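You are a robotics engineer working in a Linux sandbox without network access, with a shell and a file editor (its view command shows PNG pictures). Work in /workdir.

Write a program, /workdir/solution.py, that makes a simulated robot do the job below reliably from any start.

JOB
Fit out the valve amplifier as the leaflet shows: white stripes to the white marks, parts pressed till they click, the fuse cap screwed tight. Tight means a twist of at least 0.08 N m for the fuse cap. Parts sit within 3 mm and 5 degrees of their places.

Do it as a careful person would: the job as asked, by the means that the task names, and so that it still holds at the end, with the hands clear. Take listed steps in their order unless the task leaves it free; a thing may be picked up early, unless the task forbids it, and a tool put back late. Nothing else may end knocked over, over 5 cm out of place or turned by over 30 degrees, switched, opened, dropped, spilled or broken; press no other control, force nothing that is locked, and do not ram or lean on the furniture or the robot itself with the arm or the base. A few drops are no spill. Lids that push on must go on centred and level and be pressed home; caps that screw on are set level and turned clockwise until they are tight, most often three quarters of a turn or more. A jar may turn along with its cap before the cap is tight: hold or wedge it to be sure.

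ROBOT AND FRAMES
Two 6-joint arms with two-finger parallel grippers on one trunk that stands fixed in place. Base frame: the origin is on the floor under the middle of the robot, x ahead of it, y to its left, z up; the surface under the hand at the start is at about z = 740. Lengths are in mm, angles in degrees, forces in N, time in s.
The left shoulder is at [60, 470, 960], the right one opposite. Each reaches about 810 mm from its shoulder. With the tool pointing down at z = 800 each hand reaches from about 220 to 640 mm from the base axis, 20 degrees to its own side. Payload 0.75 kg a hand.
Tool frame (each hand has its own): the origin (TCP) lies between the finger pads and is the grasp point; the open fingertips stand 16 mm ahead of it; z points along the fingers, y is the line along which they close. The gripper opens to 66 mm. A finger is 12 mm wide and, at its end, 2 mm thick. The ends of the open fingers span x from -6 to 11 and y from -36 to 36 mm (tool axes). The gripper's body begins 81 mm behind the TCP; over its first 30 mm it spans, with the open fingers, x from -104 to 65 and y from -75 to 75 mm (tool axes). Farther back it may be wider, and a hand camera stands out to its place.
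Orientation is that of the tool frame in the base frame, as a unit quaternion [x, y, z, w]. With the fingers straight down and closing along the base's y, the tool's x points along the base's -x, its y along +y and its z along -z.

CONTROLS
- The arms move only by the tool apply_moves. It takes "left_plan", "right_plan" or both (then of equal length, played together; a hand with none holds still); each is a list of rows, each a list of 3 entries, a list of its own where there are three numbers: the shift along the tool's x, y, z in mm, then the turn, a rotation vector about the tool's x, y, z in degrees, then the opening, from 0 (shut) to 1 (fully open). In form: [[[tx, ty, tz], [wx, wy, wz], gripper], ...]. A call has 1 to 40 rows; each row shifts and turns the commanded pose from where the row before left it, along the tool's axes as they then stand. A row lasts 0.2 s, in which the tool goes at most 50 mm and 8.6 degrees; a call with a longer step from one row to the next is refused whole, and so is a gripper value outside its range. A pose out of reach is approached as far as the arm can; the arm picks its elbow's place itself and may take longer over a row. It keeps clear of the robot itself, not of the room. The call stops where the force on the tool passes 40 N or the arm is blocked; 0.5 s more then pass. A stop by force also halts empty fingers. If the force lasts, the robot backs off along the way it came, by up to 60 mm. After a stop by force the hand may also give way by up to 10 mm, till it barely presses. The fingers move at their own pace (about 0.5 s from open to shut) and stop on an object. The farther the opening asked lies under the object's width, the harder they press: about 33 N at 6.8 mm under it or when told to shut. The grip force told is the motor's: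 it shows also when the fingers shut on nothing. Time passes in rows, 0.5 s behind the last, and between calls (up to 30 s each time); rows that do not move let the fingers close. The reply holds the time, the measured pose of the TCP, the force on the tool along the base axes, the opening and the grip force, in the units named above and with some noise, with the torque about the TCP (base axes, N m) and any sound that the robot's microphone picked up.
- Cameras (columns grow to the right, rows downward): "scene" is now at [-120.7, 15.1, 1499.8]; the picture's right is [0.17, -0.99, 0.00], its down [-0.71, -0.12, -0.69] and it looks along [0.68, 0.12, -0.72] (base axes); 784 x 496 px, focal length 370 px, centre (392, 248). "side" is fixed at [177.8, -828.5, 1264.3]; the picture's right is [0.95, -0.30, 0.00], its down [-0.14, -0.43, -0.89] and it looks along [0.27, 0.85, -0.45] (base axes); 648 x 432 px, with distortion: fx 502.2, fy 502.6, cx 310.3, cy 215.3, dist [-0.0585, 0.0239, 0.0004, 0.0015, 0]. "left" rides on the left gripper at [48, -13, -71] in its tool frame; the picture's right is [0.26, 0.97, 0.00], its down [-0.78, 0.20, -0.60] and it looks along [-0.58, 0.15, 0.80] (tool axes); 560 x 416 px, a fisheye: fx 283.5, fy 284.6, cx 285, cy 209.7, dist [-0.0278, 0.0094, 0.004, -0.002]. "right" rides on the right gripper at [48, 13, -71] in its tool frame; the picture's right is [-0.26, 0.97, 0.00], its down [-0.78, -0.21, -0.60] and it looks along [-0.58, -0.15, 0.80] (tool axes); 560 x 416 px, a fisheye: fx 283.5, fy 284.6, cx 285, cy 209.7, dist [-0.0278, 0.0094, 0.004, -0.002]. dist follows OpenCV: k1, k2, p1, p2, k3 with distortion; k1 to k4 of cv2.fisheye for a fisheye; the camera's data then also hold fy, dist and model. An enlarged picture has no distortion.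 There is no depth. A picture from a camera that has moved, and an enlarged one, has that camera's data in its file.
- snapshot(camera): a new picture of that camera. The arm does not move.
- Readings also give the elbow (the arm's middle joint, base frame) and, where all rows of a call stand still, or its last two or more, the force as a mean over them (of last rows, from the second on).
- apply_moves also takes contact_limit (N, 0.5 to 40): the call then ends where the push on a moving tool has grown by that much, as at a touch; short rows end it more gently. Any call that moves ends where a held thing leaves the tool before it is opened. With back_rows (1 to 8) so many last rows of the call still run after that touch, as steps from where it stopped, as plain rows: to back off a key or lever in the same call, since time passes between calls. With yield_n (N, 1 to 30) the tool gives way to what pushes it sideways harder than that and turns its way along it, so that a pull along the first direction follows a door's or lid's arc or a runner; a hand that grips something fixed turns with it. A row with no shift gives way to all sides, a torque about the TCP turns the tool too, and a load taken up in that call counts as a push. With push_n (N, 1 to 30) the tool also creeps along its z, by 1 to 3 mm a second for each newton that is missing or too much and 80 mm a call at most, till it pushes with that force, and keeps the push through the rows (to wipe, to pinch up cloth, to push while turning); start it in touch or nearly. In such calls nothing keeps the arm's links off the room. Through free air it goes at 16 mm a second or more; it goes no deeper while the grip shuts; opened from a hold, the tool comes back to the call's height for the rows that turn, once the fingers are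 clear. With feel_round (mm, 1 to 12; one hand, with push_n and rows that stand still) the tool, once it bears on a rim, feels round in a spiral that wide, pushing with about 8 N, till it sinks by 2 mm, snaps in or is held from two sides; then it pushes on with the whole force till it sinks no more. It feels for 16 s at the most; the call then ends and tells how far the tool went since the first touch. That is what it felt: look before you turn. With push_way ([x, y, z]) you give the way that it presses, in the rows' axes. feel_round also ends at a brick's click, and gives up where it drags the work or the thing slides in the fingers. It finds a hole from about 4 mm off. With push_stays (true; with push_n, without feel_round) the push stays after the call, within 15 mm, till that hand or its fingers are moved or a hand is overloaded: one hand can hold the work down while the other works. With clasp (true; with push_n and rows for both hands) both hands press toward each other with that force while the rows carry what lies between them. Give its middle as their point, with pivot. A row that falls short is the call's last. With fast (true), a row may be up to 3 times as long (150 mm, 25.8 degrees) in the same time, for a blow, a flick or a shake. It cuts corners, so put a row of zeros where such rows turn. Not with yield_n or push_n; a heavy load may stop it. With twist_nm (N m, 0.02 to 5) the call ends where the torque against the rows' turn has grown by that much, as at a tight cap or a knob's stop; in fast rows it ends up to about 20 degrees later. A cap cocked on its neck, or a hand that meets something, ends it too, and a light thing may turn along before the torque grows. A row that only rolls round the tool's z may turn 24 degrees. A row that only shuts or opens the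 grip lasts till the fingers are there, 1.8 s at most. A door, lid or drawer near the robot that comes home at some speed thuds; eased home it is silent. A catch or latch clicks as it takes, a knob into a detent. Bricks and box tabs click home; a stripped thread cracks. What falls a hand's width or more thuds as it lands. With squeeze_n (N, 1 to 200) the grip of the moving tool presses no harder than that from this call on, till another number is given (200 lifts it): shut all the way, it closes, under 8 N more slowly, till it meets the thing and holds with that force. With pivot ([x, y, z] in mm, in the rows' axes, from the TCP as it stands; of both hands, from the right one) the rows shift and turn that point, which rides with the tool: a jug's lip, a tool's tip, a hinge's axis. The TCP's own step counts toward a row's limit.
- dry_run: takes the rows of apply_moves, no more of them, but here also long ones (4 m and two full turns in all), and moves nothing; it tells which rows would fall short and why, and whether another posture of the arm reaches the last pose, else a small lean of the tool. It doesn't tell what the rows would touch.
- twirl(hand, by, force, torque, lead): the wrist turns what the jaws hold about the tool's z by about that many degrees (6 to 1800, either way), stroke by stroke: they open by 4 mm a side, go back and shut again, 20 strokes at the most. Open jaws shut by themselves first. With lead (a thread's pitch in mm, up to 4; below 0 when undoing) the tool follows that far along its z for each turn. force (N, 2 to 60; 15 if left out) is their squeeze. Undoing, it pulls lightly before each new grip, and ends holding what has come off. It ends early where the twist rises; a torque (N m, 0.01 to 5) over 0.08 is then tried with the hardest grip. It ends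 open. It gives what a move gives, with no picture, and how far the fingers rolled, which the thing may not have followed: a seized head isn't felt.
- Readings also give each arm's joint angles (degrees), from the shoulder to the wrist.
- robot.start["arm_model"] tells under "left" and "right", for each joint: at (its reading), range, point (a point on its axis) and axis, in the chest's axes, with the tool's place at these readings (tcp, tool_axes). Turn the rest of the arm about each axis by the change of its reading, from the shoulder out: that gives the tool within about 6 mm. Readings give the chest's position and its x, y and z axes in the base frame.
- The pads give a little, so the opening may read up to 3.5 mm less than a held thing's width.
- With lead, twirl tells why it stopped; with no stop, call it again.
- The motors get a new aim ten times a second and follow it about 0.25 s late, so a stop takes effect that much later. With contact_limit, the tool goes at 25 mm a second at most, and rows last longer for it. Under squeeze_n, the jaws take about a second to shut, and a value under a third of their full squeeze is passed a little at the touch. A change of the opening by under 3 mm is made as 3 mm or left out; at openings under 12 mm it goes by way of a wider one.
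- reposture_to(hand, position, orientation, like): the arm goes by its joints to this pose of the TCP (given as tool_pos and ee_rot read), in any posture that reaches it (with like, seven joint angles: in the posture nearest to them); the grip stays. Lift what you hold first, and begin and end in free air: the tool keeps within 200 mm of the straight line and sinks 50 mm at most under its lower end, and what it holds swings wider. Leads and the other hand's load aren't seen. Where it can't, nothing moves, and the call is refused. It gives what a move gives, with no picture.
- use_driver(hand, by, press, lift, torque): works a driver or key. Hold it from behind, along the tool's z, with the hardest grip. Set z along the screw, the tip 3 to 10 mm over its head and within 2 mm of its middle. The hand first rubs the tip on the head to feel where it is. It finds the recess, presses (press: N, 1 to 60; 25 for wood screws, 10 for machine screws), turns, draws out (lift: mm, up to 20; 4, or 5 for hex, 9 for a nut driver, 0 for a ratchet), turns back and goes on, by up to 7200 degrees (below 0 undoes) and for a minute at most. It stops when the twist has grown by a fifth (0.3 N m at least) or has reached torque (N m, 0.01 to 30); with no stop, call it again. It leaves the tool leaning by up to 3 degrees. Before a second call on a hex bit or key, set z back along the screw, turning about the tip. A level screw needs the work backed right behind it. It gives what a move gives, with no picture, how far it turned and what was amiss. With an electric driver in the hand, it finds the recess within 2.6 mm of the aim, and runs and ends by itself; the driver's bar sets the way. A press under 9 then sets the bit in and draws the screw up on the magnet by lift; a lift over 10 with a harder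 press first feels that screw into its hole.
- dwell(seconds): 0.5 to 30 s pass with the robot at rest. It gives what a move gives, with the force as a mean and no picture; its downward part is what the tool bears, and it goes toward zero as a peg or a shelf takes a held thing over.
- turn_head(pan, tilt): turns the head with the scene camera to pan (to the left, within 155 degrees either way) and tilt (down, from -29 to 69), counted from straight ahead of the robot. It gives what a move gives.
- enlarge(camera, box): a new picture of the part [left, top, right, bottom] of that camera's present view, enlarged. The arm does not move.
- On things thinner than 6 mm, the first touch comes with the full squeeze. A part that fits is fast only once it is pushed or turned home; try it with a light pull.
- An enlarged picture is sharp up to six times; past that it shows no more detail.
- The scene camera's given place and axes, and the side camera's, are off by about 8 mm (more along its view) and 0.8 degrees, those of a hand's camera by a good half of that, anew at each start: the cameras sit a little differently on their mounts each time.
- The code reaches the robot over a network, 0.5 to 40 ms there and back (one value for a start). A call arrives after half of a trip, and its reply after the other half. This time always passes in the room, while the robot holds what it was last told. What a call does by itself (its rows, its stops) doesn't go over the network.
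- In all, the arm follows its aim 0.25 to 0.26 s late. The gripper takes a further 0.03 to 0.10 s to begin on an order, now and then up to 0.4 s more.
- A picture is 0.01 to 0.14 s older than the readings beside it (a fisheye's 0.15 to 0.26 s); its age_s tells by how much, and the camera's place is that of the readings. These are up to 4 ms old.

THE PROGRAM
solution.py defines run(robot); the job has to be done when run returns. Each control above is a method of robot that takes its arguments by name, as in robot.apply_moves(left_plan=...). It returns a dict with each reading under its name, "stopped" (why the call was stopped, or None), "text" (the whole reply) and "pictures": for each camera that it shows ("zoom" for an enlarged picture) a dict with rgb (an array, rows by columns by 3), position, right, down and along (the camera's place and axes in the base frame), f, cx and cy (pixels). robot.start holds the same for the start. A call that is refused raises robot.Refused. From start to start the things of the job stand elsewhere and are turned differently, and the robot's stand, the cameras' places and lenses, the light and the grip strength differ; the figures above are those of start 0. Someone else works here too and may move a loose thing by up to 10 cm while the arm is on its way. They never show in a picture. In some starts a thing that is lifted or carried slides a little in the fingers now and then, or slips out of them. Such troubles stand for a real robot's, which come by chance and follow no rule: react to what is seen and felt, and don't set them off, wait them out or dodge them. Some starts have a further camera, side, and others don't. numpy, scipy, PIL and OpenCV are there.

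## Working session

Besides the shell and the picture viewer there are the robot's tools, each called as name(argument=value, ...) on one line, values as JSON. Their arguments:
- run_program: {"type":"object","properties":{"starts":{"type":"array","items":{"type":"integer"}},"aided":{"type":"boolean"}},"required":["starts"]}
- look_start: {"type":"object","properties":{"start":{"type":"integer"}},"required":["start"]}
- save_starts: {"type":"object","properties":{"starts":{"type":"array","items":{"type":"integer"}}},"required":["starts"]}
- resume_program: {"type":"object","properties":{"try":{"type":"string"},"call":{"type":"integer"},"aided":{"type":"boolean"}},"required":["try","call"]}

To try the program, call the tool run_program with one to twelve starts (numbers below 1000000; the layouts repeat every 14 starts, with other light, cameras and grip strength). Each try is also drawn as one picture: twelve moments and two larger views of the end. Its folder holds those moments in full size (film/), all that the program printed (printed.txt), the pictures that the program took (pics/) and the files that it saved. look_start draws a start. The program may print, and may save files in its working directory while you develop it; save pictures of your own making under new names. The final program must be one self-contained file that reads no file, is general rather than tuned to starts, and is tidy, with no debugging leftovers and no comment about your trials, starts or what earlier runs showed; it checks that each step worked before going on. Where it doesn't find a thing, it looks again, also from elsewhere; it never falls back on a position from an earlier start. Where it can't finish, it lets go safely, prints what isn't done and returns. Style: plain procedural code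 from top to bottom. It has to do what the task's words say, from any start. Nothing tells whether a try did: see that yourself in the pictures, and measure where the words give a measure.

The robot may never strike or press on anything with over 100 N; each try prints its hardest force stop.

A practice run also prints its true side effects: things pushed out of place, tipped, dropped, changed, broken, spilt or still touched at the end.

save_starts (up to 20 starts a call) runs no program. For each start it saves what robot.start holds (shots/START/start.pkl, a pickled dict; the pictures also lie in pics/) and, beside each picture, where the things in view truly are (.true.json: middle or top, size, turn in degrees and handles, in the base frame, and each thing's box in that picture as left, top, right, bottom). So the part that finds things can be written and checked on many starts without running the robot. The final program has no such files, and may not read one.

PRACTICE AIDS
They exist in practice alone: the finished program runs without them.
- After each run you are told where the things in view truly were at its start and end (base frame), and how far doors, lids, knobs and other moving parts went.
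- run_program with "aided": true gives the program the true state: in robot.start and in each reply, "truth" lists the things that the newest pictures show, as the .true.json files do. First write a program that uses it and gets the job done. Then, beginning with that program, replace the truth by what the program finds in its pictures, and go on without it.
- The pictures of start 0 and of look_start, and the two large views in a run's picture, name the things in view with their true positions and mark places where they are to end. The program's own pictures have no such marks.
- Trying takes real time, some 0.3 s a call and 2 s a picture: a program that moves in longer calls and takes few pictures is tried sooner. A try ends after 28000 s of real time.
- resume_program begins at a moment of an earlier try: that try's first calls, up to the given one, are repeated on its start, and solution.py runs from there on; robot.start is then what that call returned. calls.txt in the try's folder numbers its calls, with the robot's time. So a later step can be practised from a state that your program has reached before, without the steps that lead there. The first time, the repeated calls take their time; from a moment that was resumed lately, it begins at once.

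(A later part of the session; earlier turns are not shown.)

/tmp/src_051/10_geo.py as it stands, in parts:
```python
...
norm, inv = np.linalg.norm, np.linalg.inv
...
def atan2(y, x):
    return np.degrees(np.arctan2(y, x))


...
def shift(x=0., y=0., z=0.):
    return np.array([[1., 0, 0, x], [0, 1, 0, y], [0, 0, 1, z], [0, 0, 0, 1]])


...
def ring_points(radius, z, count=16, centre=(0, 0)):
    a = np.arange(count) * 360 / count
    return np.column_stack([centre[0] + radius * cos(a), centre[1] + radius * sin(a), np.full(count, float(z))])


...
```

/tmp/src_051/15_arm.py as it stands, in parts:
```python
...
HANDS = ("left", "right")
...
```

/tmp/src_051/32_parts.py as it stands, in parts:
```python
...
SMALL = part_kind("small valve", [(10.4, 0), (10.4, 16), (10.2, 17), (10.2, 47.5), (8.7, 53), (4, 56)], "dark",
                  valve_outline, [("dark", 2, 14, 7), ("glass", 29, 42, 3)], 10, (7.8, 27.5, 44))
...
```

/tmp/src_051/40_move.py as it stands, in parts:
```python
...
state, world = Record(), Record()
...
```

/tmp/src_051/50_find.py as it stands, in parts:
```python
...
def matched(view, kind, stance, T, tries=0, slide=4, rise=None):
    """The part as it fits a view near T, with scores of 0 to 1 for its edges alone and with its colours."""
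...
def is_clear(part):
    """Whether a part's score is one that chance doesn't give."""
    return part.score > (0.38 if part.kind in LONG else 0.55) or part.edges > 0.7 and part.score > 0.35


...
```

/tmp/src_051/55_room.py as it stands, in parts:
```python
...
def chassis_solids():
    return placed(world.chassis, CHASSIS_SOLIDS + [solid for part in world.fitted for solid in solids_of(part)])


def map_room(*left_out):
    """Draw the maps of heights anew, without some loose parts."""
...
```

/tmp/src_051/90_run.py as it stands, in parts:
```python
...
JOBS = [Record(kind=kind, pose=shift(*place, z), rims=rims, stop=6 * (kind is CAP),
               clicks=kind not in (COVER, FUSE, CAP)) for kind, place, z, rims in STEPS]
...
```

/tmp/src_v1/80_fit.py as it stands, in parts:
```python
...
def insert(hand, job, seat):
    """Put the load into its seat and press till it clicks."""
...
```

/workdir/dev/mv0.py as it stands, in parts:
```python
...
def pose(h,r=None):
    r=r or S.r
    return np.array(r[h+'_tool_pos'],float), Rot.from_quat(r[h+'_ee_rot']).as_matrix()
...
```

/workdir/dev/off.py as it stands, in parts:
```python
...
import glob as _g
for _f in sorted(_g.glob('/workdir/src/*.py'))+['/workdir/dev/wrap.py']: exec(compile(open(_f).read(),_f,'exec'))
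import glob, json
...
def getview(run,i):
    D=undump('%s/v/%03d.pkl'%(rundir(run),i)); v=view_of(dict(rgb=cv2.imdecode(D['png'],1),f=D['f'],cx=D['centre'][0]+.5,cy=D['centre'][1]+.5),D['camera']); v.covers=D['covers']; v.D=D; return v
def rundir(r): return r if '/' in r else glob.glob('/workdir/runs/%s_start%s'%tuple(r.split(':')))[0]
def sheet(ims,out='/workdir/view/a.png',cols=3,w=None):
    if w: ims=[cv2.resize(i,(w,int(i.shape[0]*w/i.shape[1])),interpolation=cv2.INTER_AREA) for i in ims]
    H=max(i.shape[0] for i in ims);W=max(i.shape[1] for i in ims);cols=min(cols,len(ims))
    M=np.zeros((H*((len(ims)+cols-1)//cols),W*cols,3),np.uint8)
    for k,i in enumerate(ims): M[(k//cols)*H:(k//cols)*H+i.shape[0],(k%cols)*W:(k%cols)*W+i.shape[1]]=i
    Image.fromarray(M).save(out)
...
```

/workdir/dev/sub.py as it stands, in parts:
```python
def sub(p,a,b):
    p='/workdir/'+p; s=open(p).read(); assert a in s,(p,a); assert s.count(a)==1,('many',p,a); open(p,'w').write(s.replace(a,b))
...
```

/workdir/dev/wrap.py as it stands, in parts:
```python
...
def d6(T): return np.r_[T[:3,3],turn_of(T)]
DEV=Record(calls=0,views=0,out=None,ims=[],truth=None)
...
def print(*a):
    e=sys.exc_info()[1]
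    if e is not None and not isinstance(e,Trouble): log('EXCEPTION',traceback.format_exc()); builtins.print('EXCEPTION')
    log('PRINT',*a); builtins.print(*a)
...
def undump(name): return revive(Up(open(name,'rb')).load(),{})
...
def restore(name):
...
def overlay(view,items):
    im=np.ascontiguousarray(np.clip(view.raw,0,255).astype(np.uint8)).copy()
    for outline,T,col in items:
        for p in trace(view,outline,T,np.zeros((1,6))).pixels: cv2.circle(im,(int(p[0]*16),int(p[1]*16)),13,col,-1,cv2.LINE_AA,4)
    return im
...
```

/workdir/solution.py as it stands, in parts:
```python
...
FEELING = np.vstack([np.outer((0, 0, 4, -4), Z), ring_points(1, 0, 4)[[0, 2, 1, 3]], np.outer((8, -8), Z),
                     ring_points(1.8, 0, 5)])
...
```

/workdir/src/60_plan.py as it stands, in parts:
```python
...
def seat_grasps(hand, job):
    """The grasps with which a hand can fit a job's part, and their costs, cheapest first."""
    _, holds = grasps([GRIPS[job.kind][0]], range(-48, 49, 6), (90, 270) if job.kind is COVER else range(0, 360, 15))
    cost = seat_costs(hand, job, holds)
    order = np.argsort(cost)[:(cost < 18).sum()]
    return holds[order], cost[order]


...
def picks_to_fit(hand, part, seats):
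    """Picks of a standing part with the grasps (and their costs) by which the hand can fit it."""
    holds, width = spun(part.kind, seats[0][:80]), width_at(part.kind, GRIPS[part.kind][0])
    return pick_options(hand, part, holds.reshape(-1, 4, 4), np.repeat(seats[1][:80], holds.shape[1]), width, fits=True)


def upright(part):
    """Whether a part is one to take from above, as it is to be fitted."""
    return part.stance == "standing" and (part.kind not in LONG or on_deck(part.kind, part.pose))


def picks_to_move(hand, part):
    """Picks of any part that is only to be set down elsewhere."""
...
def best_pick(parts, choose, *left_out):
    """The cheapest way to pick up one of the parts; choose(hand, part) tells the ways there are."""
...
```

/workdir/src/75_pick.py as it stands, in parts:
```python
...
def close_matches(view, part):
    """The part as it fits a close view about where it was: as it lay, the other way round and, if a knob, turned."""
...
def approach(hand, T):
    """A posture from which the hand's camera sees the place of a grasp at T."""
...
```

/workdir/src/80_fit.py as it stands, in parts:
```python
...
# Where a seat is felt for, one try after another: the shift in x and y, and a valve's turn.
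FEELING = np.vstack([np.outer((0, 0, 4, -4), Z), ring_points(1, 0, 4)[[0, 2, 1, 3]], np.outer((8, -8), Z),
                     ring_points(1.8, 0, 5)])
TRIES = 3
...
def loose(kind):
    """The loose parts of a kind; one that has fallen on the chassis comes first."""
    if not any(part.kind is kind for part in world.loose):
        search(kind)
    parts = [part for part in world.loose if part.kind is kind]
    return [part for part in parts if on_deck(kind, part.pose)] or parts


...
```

resume_program(try="051_start337", call=386)

```text
start 337: the program ran to its end; ended at 1056 s after 173 calls; force stops 1, the hardest at 40 N; side effects: none; picture: runs/052_start337/film.png
truly, at the start (base frame, mm): amplifier chassis middle [602.0, 58.0, 789.0], turned -95.0 degrees; fuse middle [558.0, -207.0, 764.0], turned -91.0 degrees; transformer cover middle [554.0, -362.0, 776.0], turned -91.0 degrees; large valve middle [628.0, 436.0, 767.0], turned -137.0 degrees; large valve middle [532.0, 294.0, 767.0], turned -9.0 degrees; brown-based valve middle [787.0, 455.0, 755.0], turned 177.0 degrees; small valve middle [759.0, 403.0, 750.0], turned -116.0 degrees; small valve middle [557.0, 374.0, 758.0], turned -11.0 degrees; valve screen middle [446.0, 413.0, 766.0], turned 100.0 degrees; valve screen middle [331.0, 275.0, 758.0], turned 68.0 degrees; capacitor middle [602.0, -184.0, 763.0], turned -39.0 degrees; capacitor middle [676.0, -284.0, 763.0], turned -106.0 degrees; grey knob middle [426.0, -109.0, 749.0], turned -131.0 degrees; black knob middle [508.0, -283.0, 757.0], turned 77.0 degrees; grey knob middle [471.0, -338.0, 757.0], turned 39.0 degrees; fuse cap middle [645.0, -382.0, 760.0], turned -104.0 degrees
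truly, at the end (base frame, mm): amplifier chassis middle [346.0, 26.0, 789.0], turned -90.0 degrees; fuse middle [408.0, -92.0, 804.0], turned 179.0 degrees; transformer cover middle [397.0, 130.0, 816.0], turned 90.0 degrees; large valve middle [628.0, 436.0, 767.0], turned -137.0 degrees; large valve middle [532.0, 294.0, 767.0], turned -9.0 degrees; brown-based valve middle [787.0, 455.0, 755.0], turned 177.0 degrees; small valve middle [328.0, 131.0, 824.0], turned -91.0 degrees; small valve middle [304.0, 172.0, 800.0], turned -152.0 degrees; valve screen middle [446.0, 413.0, 766.0], turned 100.0 degrees; valve screen middle [331.0, 275.0, 758.0], turned 68.0 degrees; capacitor middle [408.0, 1.0, 818.0], turned -49.0 degrees; capacitor middle [408.0, -47.0, 818.0], turned -174.0 degrees; grey knob middle [369.0, -162.0, 749.0], turned -119.0 degrees; black knob middle [508.0, -286.0, 757.0], turned 77.0 degrees; grey knob middle [472.0, -341.0, 757.0], turned 39.0 degrees; fuse cap middle [408.0, -92.0, 813.0], turned 137.0 degrees
EXCEPTION
Trouble: 'Record' object has no attribute 'found'.
Trouble: the grasp on the small valve missed.
```

```bash
cd /workdir; ls -la --time-style=full-iso runs/052_start337 | head -20; grep -v "  fit v" runs/052_start337/out.txt | cut -c1-230 | head -70
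```

```text
total 5736
drwxr-xr-x   5 agent agent    4096 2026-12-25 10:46:22.251681393 +0000 .
drwxr-xr-x 201 agent agent    4096 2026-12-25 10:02:20.927584855 +0000 ..
-rw-r--r--   1 agent agent   12599 1970-01-01 00:00:00.000000000 +0000 calls.txt
-rw-r--r--   1 agent agent  952267 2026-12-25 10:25:40.895636022 +0000 ck0047.pkl
-rw-r--r--   1 agent agent  952384 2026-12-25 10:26:59.138949233 +0000 ck0071.pkl
-rw-r--r--   1 agent agent  952001 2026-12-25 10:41:11.067670019 +0000 ck0111.pkl
-rw-r--r--   1 agent agent  952182 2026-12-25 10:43:53.461662165 +0000 ck0147.pkl
drwxr-xr-x   2 agent agent    4096 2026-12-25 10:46:22.227681392 +0000 film
-rw-r--r--   1 agent agent 1186698 1970-01-01 00:00:00.000000000 +0000 film.png
-rw-r--r--   1 agent agent   12321 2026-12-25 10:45:18.107578450 +0000 out.txt
drwxr-xr-x   2 agent agent    4096 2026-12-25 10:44:42.303111834 +0000 pics
-rw-r--r--   1 agent agent     107 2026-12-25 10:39:26.329631187 +0000 printed.txt
-rw-r--r--   1 agent agent  147522 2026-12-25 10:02:20.935648841 +0000 solution.py
-rw-r--r--   1 agent agent  216570 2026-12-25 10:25:40.826659071 +0000 survey0047.jpg
-rw-r--r--   1 agent agent  218357 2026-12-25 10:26:59.079766857 +0000 survey0071.jpg
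-rw-r--r--   1 agent agent  217190 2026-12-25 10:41:10.986845849 +0000 survey0111.jpg
drwxr-xr-x   2 agent agent    4096 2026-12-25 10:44:42.785746245 +0000 v
 813.9 #47 survey 12s 9 of 9 black k/s83(502,-284) brown-b/l55(790,486) large v/l54(591,456) large v/l51(548,254) screen/l66(409,407) screen/l59(365,260) small v/l65(780,392) grey kn/s78(363,-162) grey kn/s77(465,-339)
 813.9 #47 chassis [342.8  25.8 788.   -0.   -0.  -90.5]
 813.9 #47 ======== JOB 5 small valve
 813.9 #47 CHECKPOINT job 5
 813.9 #48 seat_error ['scene'] 3.74 cpu 0.2
 841.8 #57 bear_down ['left', 3, 3] (array([ 3.1,  3.8, 10.1,  0.7, -0.7,  0.1]), 'F', array([ 2.4, -2.1, 18.8]), 'w', 0.0) cpu 0.0
 843.3 #58 press_on_top []  cpu 0.4
 843.3 #59 seat_error ['left'] inf cpu 0.1
 847.5 #61 seat_error ['scene'] 3.75 cpu 0.1
 847.5 #62 EXCEPTION Traceback (most recent call last):
  File "solution.py", line 2731, in persist
    return step(*arguments)
  File "solution.py", line 2890, in fit_part
    return _fit_part(job)
  File "solution.py", line 2620, in fit_part
    count_as_loose(job)
    ~~~~~~~~~~~~~~^^^^^
  File "solution.py", line 2850, in g
    t=time.process_time(); r=f(*a,**k); log(name,[x if isinstance(x,(str,int)) else round(x,1) for x in a if isinstance(x,(str,int,float))],show(r,*a,**k),'cpu %.1f'%(time.process_time()-t)); return r
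                             ~^^^^^^^^
  File "solution.py", line 2599, in count_as_loose
    part = matched(view, job.kind, "standing", T, 5, 3, 3)
  File "solution.py", line 2912, in matched
    if hasattr(view,'id'): DEV.found.append(r)
                           ^^^^^^^^^
AttributeError: 'Record' object has no attribute 'found'

 847.5 #62 PRINT Trouble: 'Record' object has no attribute 'found'.
 849.8 #65 check_chassis [] (np.float64(0.2), array([342.8,  25.9, 788. ,  -0. ,  -0. , -90.4])) cpu 0.5
 849.8 #71 survey 15s 10 of 10 black k/s84(502,-284) brown-b/l57(790,486) large v/l53(591,456) large v/l51(548,254) screen/l67(409,407) screen/l59(365,260) small v/l65(780,392) grey kn/s77(363,-162) grey kn/s77(465,-339) small v/l
 849.8 #71 ======== JOB 5 small valve
 849.8 #71 CHECKPOINT job 5
 849.8 #71 make_room []  cpu 1.4
 879.1 #76 look_down ['right', 160, 240] True cpu 0.1
 879.1 #76 look_closely v38 small valve lying 33/22l 23/3l moved [53.  0.  3.] 4
 888.2 #81 look_down ['right', 160, 240] True cpu 0.1
 888.2 #81 look_closely v41 small valve lying 32/28l 24/21l moved [ 0.  0. -1.] 1
 897.9 #86 look_down ['right', 160, 240] True cpu 0.1
 897.9 #86 look_closely v44 small valve lying 33/27l 28/26l moved [-12.   1.  -1.] 175
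 907.2 #91 look_down ['right', 160, 240] True cpu 0.1
 907.2 #91 look_closely v47 small valve lying 30/26l 34/25l moved [ 4. -1. -1.] 176
 921.2 #99 close_on ['right', np.float64(20.4)] (False, 6.4) cpu 0.0
 923.2 #101 TROUBLE the grasp on the small valve missed in ['persist', 'fit_part', 'fit_part', 'take', 'pick_up']
 923.2 #101 PRINT Trouble: the grasp on the small valve missed.
 928.7 #105 check_chassis [] (np.float64(0.0), array([342.8,  25.9, 788. ,  -0. ,  -0. , -90.4])) cpu 0.5
 928.7 #111 survey 17s 9 of 10 black k/s83(503,-287) brown-b/l57(790,486) large v/l53(591,456) large v/l51(548,254) screen/l66(409,407) screen/l59(365,260) small v/l65(780,392) grey kn/s79(466,-342) grey kn/s77(363,-162)
 928.7 #111 ======== JOB 5 small valve
 928.7 #111 CHECKPOINT job 5
 928.7 #111 make_room []  cpu 1.4
 956.7 #113 look_closely v55 small valve lying 69/63l 46/22l moved [-1. -2. -0.] 2
 964.9 #118 close_on ['left', np.float64(20.4)] (True, 18.9) cpu 0.0
 966.8 #119 pick_up [] ('small valve', 'left', 'z45 t-60 turn96', 'cost 18.4', False, array([779.3, 389.1, 749.9]), 'q', array([ -0.2,  64.4,  41.7,  24.4,  49.7, 143. ])) cpu 1.6
 966.8 #120 lies_as_it_did ['left'] (True, np.float64(0.69), 'z44 t-61 turn96') cpu 0.2
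 974.5 #122 stripe_turn [] (45.1, 1, [(0.0, 0), (0.0, 0), (0.74, 45)]) cpu 0.0
 974.5 #122 find_stripe ['left', 1] None cpu 0.0
 974.5 #122 plan_handover ['left'] None cpu 0.2
 985.9 #127 set_down ['left'] [440.  304.1 757.9] cpu 0.2
 985.9 #127 make_room []  cpu 0.4
 989.0 #129 look_closely v58 small valve lying 64/64l 34/21l moved [ 3. -0. -1.] 1
 996.0 #133 close_on ['left', np.float64(20.4)] (True, 19.5) cpu 0.0
 997.9 #134 pick_up [] ('small valve', 'left', 'z18 t-90 turn51', 'cost 0.8', False, array([442.4, 303.7, 757.4]), 'q', array([ 20.2,  26.9, 106.3,   1.3,  46.8, 108.7])) cpu 1.4
 997.9 #135 lies_as_it_did ['left'] (True, np.float64(0.62), 'z19 t-88 turn51') cpu 0.1
1004.0 #137 stripe_turn [] (18.3, 1, [(0.0, 0), (0.0, 0), (1.45, 18)]) cpu 0.0
1004.0 #137 find_stripe ['left', 1] None cpu 0.0
1004.0 #137 plan_handover ['left'] ('z45 t-30 turn-135', 'cost 4.1', array([ 331.5,   48.4, 1086.8])) cpu 0.3
1006.7 #139 lies_as_it_did ['left'] (True, np.float64(0.63), 'z19 t-89 turn33') cpu 0.2
1017.4 #144 close_on ['right', np.float64(20.4)] (True, 18.9) cpu 0.0
1023.8 #147 CHECKPOINT taken
1023.8 #147 stripe_turn [] (0.0, 0, [(0.0, 0)]) cpu 0.0
1025.9 #149 stripe_turn [] (0.4, 1, [(0.0, 0), (1.34, 0)]) cpu 0.0
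```

```bash
cd /workdir; export OMP_NUM_THREADS=1 OPENBLAS_NUM_THREADS=1; python - <<'EOF'
import sys; sys.path.insert(0,'/workdir/dev')
from sub import *
sub('src/80_fit.py','''np.vstack([np.outer((0, 0, 4, -4), Z), ring_points(1, 0, 4)[[0, 2, 1, 3]], np.outer((8, -8), Z),
                     ring_points(1.8, 0, 5)])''','''np.vstack([np.outer((0, 0, 5, -5), Z), ring_points(1, 0, 4)[[0, 2, 1, 3]], ring_points(1.8, 0, 5)])''')
EOF
cat > /tmp/t2.py <<'EOF'
exec(open('/workdir/dev/off.py').read())
R=rundir('052:337'); restore(R+'/ck0047.pkl'); DEV.found=[]; job=JOBS[5]
ids=[(int(f[-7:-4]),undump(f)) for f in sorted(glob.glob(R+'/v/[0-9][0-9][0-9].pkl'))]
print([(i,d['call'],d['cam'],d['by']) for i,d in ids if 47<d['call']<64])
world.fitted.remove(job); i=[i for i,d in ids if d['call']==62][0]
view=getview(R,i); view.covers+=chassis_solids(); T=world.chassis@job.pose@shift(z=job.rims[-1])
part=matched(view,job.kind,'standing',T,5,3,3); print('on rim',part.edges,part.score,d6(inv(world.chassis@job.pose)@part.pose))
ims=[overlay(view,[(job.kind.outline,part.pose,(255,255,0))])]
for j in (6,7,10):
    J=JOBS[j]; v=getview(R,[i for i,d in ids if d['call']==65][0]); v.covers+=chassis_solids()
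    p=matched(v,J.kind,'standing',world.chassis@J.pose@shift(z=J.rims[-1]),5,3,3); print('empty seat',J.kind.name,round(p.edges,2))
world.loose.append(part); map_room(); print('upright',upright(part),'loose first',loose(SMALL)[0] is part)
seats={h:seat_grasps(h,job) for h in HANDS}
def choose(hand,part):
    moves=picks_to_move(hand,part)
    for o in moves: o.cost+=seats[hand][1].min(initial=5)+7
    return picks_to_fit(hand,part,seats[hand])+moves
o=best_pick([part],choose); print(o.hand,o.fits,o.cost,'tilt',atan2(o.hold[2,0],-o.hold[2,2]),approach(o.hand,part.pose@o.hold))
for i,d in ids:
    if 48<d['call']<61 and d['cam']=='left':
        v=getview(R,i); v.covers+=chassis_solids(); f=close_matches(v,part); b=f[0]
        print('close',i,len(f),round(b.edges,2),round(b.score,2),is_clear(b),d6(inv(world.chassis@job.pose)@b.pose)); ims.append(overlay(v,[(job.kind.outline,b.pose,(255,255,0))]))
sheet(ims,w=520)
EOF
timeout 100 python /tmp/t2.py
```

```text
[(24, 48, 'scene', 'part_view'), (25, 51, 'left', 'chassis_view'), (26, 59, 'left', 'part_view'), (27, 61, 'scene', 'part_view'), (28, 62, 'scene', 'part_view')]
on rim 0.6669702261853875 0.4761757287227533 [-2.1 -3.2  8.9  0.8  0.2  0. ]
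empty seat small valve 0.14
empty seat brown-based valve 0.24
empty seat large valve 0.13
upright True loose first True
left True 1.2389688747183962 tilt -7.016709298534876e-15 [52.5 17.3 92.5 -0.8 69.8 22.3]
close 25 1 0.49 0.3 False [-1.8 -4.6 10.1 -0.3 -0.4  0. ]
close 26 1 0.46 0.34 False [-2.  -5.3 10.9  0.7 -0.8  0. ]
```

View /workdir/view/a.png

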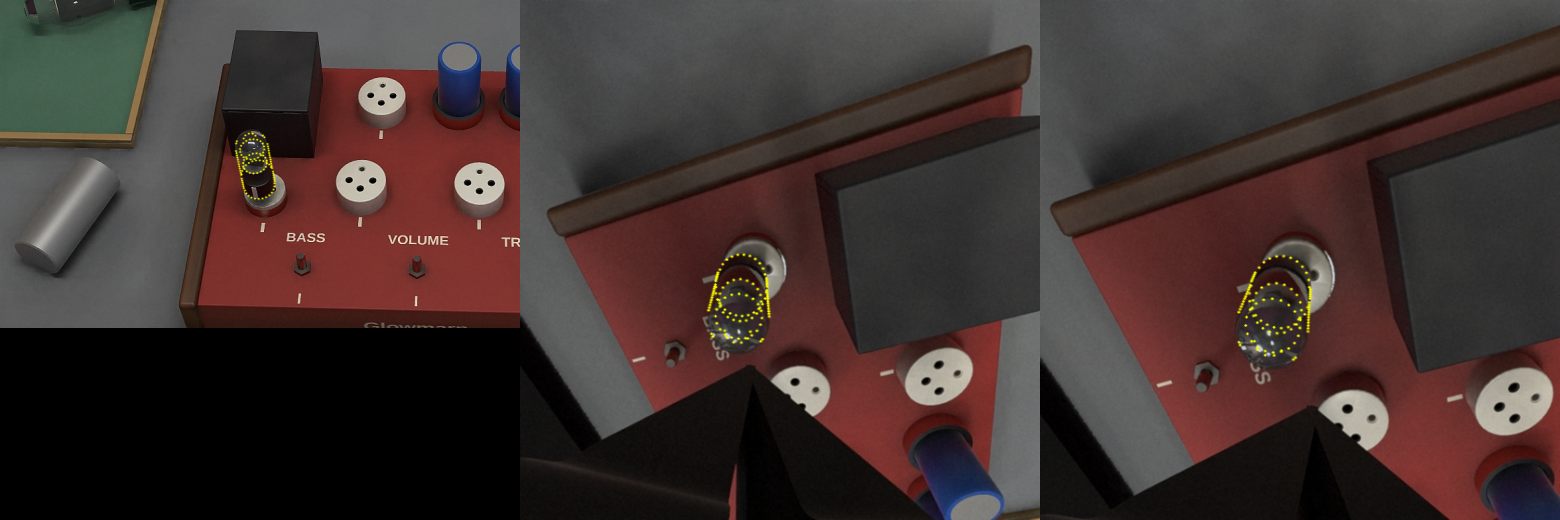

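```bash
cd /workdir; cat src/*.py > solution.py; python -m py_compile solution.py && wc -l solution.py; python dev/unused.py | tail -3; grep -c -i -E "open\(|pickle|truth|debug|DEV\." solution.py; sed -n '/^def pass_rim/,/^def press_home/p;/^def press_on_top/,/^def seat_error/p;/^def count_as_loose/,/^def tighten/p' solution.py; OMP_NUM_THREADS=1 python -c "import solution as s; print(s.FEELING.round(1).tolist())"; cp solution.py /tmp/final_b.py
```

```text
2756 solution.py
fuse_in_stand unused {'eye'}
unread fields []
lines 2756 longest [120, 120, 120, 120, 120, 120, 120, 120] over120 0
0
def pass_rim(hand, job, place, rim):
    """Get the load past a rim, measuring it anew after each miss; tell the seat's pose."""
    load = arms[hand].load
    for x, y, turn in FEELING:
        chassis, views = views_of_load(hand, job)
        pose, score = load_seen(hand, views)
        if score < 0.25:
            load.tries = TRIES
            raise Trouble(f"the {load.kind.name} is not to be seen in the hand")
        shifted, load.pose = differs(load.kind, pose, load.pose, 12, 10), pose
        if shifted:
            raise Trouble(f"the {load.kind.name} has shifted in the hand")
        seat = chassis @ place @ shift(x, y) @ rz(turn * bool(load.kind.pins))
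        if sinks_past(hand, seat, rim):
            chassis, views = views_of_load(hand, job)
            pose, score = load_seen(hand, views)
            miss = inv(chassis @ place) @ tool(hand) @ pose
            if score > 0.25 and norm(miss[:2, 3]) < 4 and miss[2, 3] < rim and angle(miss[:3, 2], Z) < 12:
                return seat @ rz(-heading(miss[:3, 0]) * (load.kind in KNOBS))
        straight(hand, seat @ shift(z=rim + 12) @ inv(load.pose), 4, 2)
    raise Trouble(f"the {load.kind.name} does not go into its seat")


def press_home(hand, job, seat, forces):
def press_on_top(job):
    """Press a part that stands in its seat home with shut fingertips, unless they feel that it stands on the rim."""
    rows, holds = grasps([job.kind.height], range(-36, 37, 6), range(0, 360, 15), [TIP[2]])
    poses = world.chassis @ job.pose @ shift(z=8) @ holds
    best = {hand: best_pose(hand, poses, (rows[:, 1] / 12) ** 2, 0, [lifted(35), lifted(-10)]) for hand in HANDS}
    hand = min(HANDS, key=lambda hand: best[hand][1])
    if best[hand][1] > 40:
        raise Trouble(f"the top of the {job.kind.name} is out of reach")
    park(OTHER[hand])
    grip(hand, 0)
    travel(hand, posture(hand, shift(z=35) @ poses[best[hand][0]], 0), 2)
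    seat, hold = chassis_seen(hand, job) @ job.pose, holds[best[hand][0]]
    straight(hand, seat @ shift(z=job.stop + 10) @ hold, 6)
    settle_at(hand, seat @ shift(z=job.stop + 10) @ hold, TIP)
    arms[hand].load = Record(pose=inv(hold))
    try:
        if bear_down(hand, seat, job.stop + 3, 3) > job.stop + 6:
            job.presses = TRIES
        else:
            press_home(hand, job, seat, (8, 14, 20, 25, 29) if job.clicks else (5,))
    finally:
        arms[hand].load = None
    withdraw(hand)
    return hand


def seat_error(camera, job):
def count_as_loose(job):
    """Take note that a part is not in its seat, and where it is if it stands on the seat's rim."""
    world.fitted.remove(job)
    park(*HANDS)
    T = world.chassis @ job.pose @ shift(z=job.rims[-1])
    view = part_view("scene", job.kind, T, 45)
    view.covers += chassis_solids()
    part = matched(view, job.kind, "standing", T, 5, 3, 3)
    if part.edges > 0.4:
        world.loose.append(part)
        world.measured = [part]
    map_room()


def fit_part(job):
    """Fit a part and make sure that it is home: by its click, or if it has none, by the look of it."""
    hand = next((hand for hand in HANDS if arms[hand].load), None)
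    if job not in world.fitted:
        hand = hand or take(job)
        seat_part(hand, job)
    while not (job.clicks and "snap" in state.heard):
        error = seat_error(hand, job) if hand else np.inf
        if error > 3.5:
            park(*HANDS)
            error = min(error, seat_error("scene", job))
        if error < 3.5 and not job.clicks:
            return
        if error > 10 or job.presses == TRIES:
            count_as_loose(job)
            raise Trouble(f"the {job.kind.name} is not in its seat")
        job.presses += 1
        hand = press_on_top(job)


def tighten(job):
[[0.0, 0.0, 0.0], [0.0, 0.0, 0.0], [0.0, 0.0, 5.0], [-0.0, -0.0, -5.0], [1.0, 0.0, 0.0], [-1.0, 0.0, 0.0], [0.0, 1.0, 0.0], [-0.0, -1.0, 0.0], [1.8, 0.0, 0.0], [0.6, 1.7, 0.0], [-1.5, 1.1, 0.0], [-1.5, -1.1, 0.0], [0.6, -1.7, 0.0]]
```

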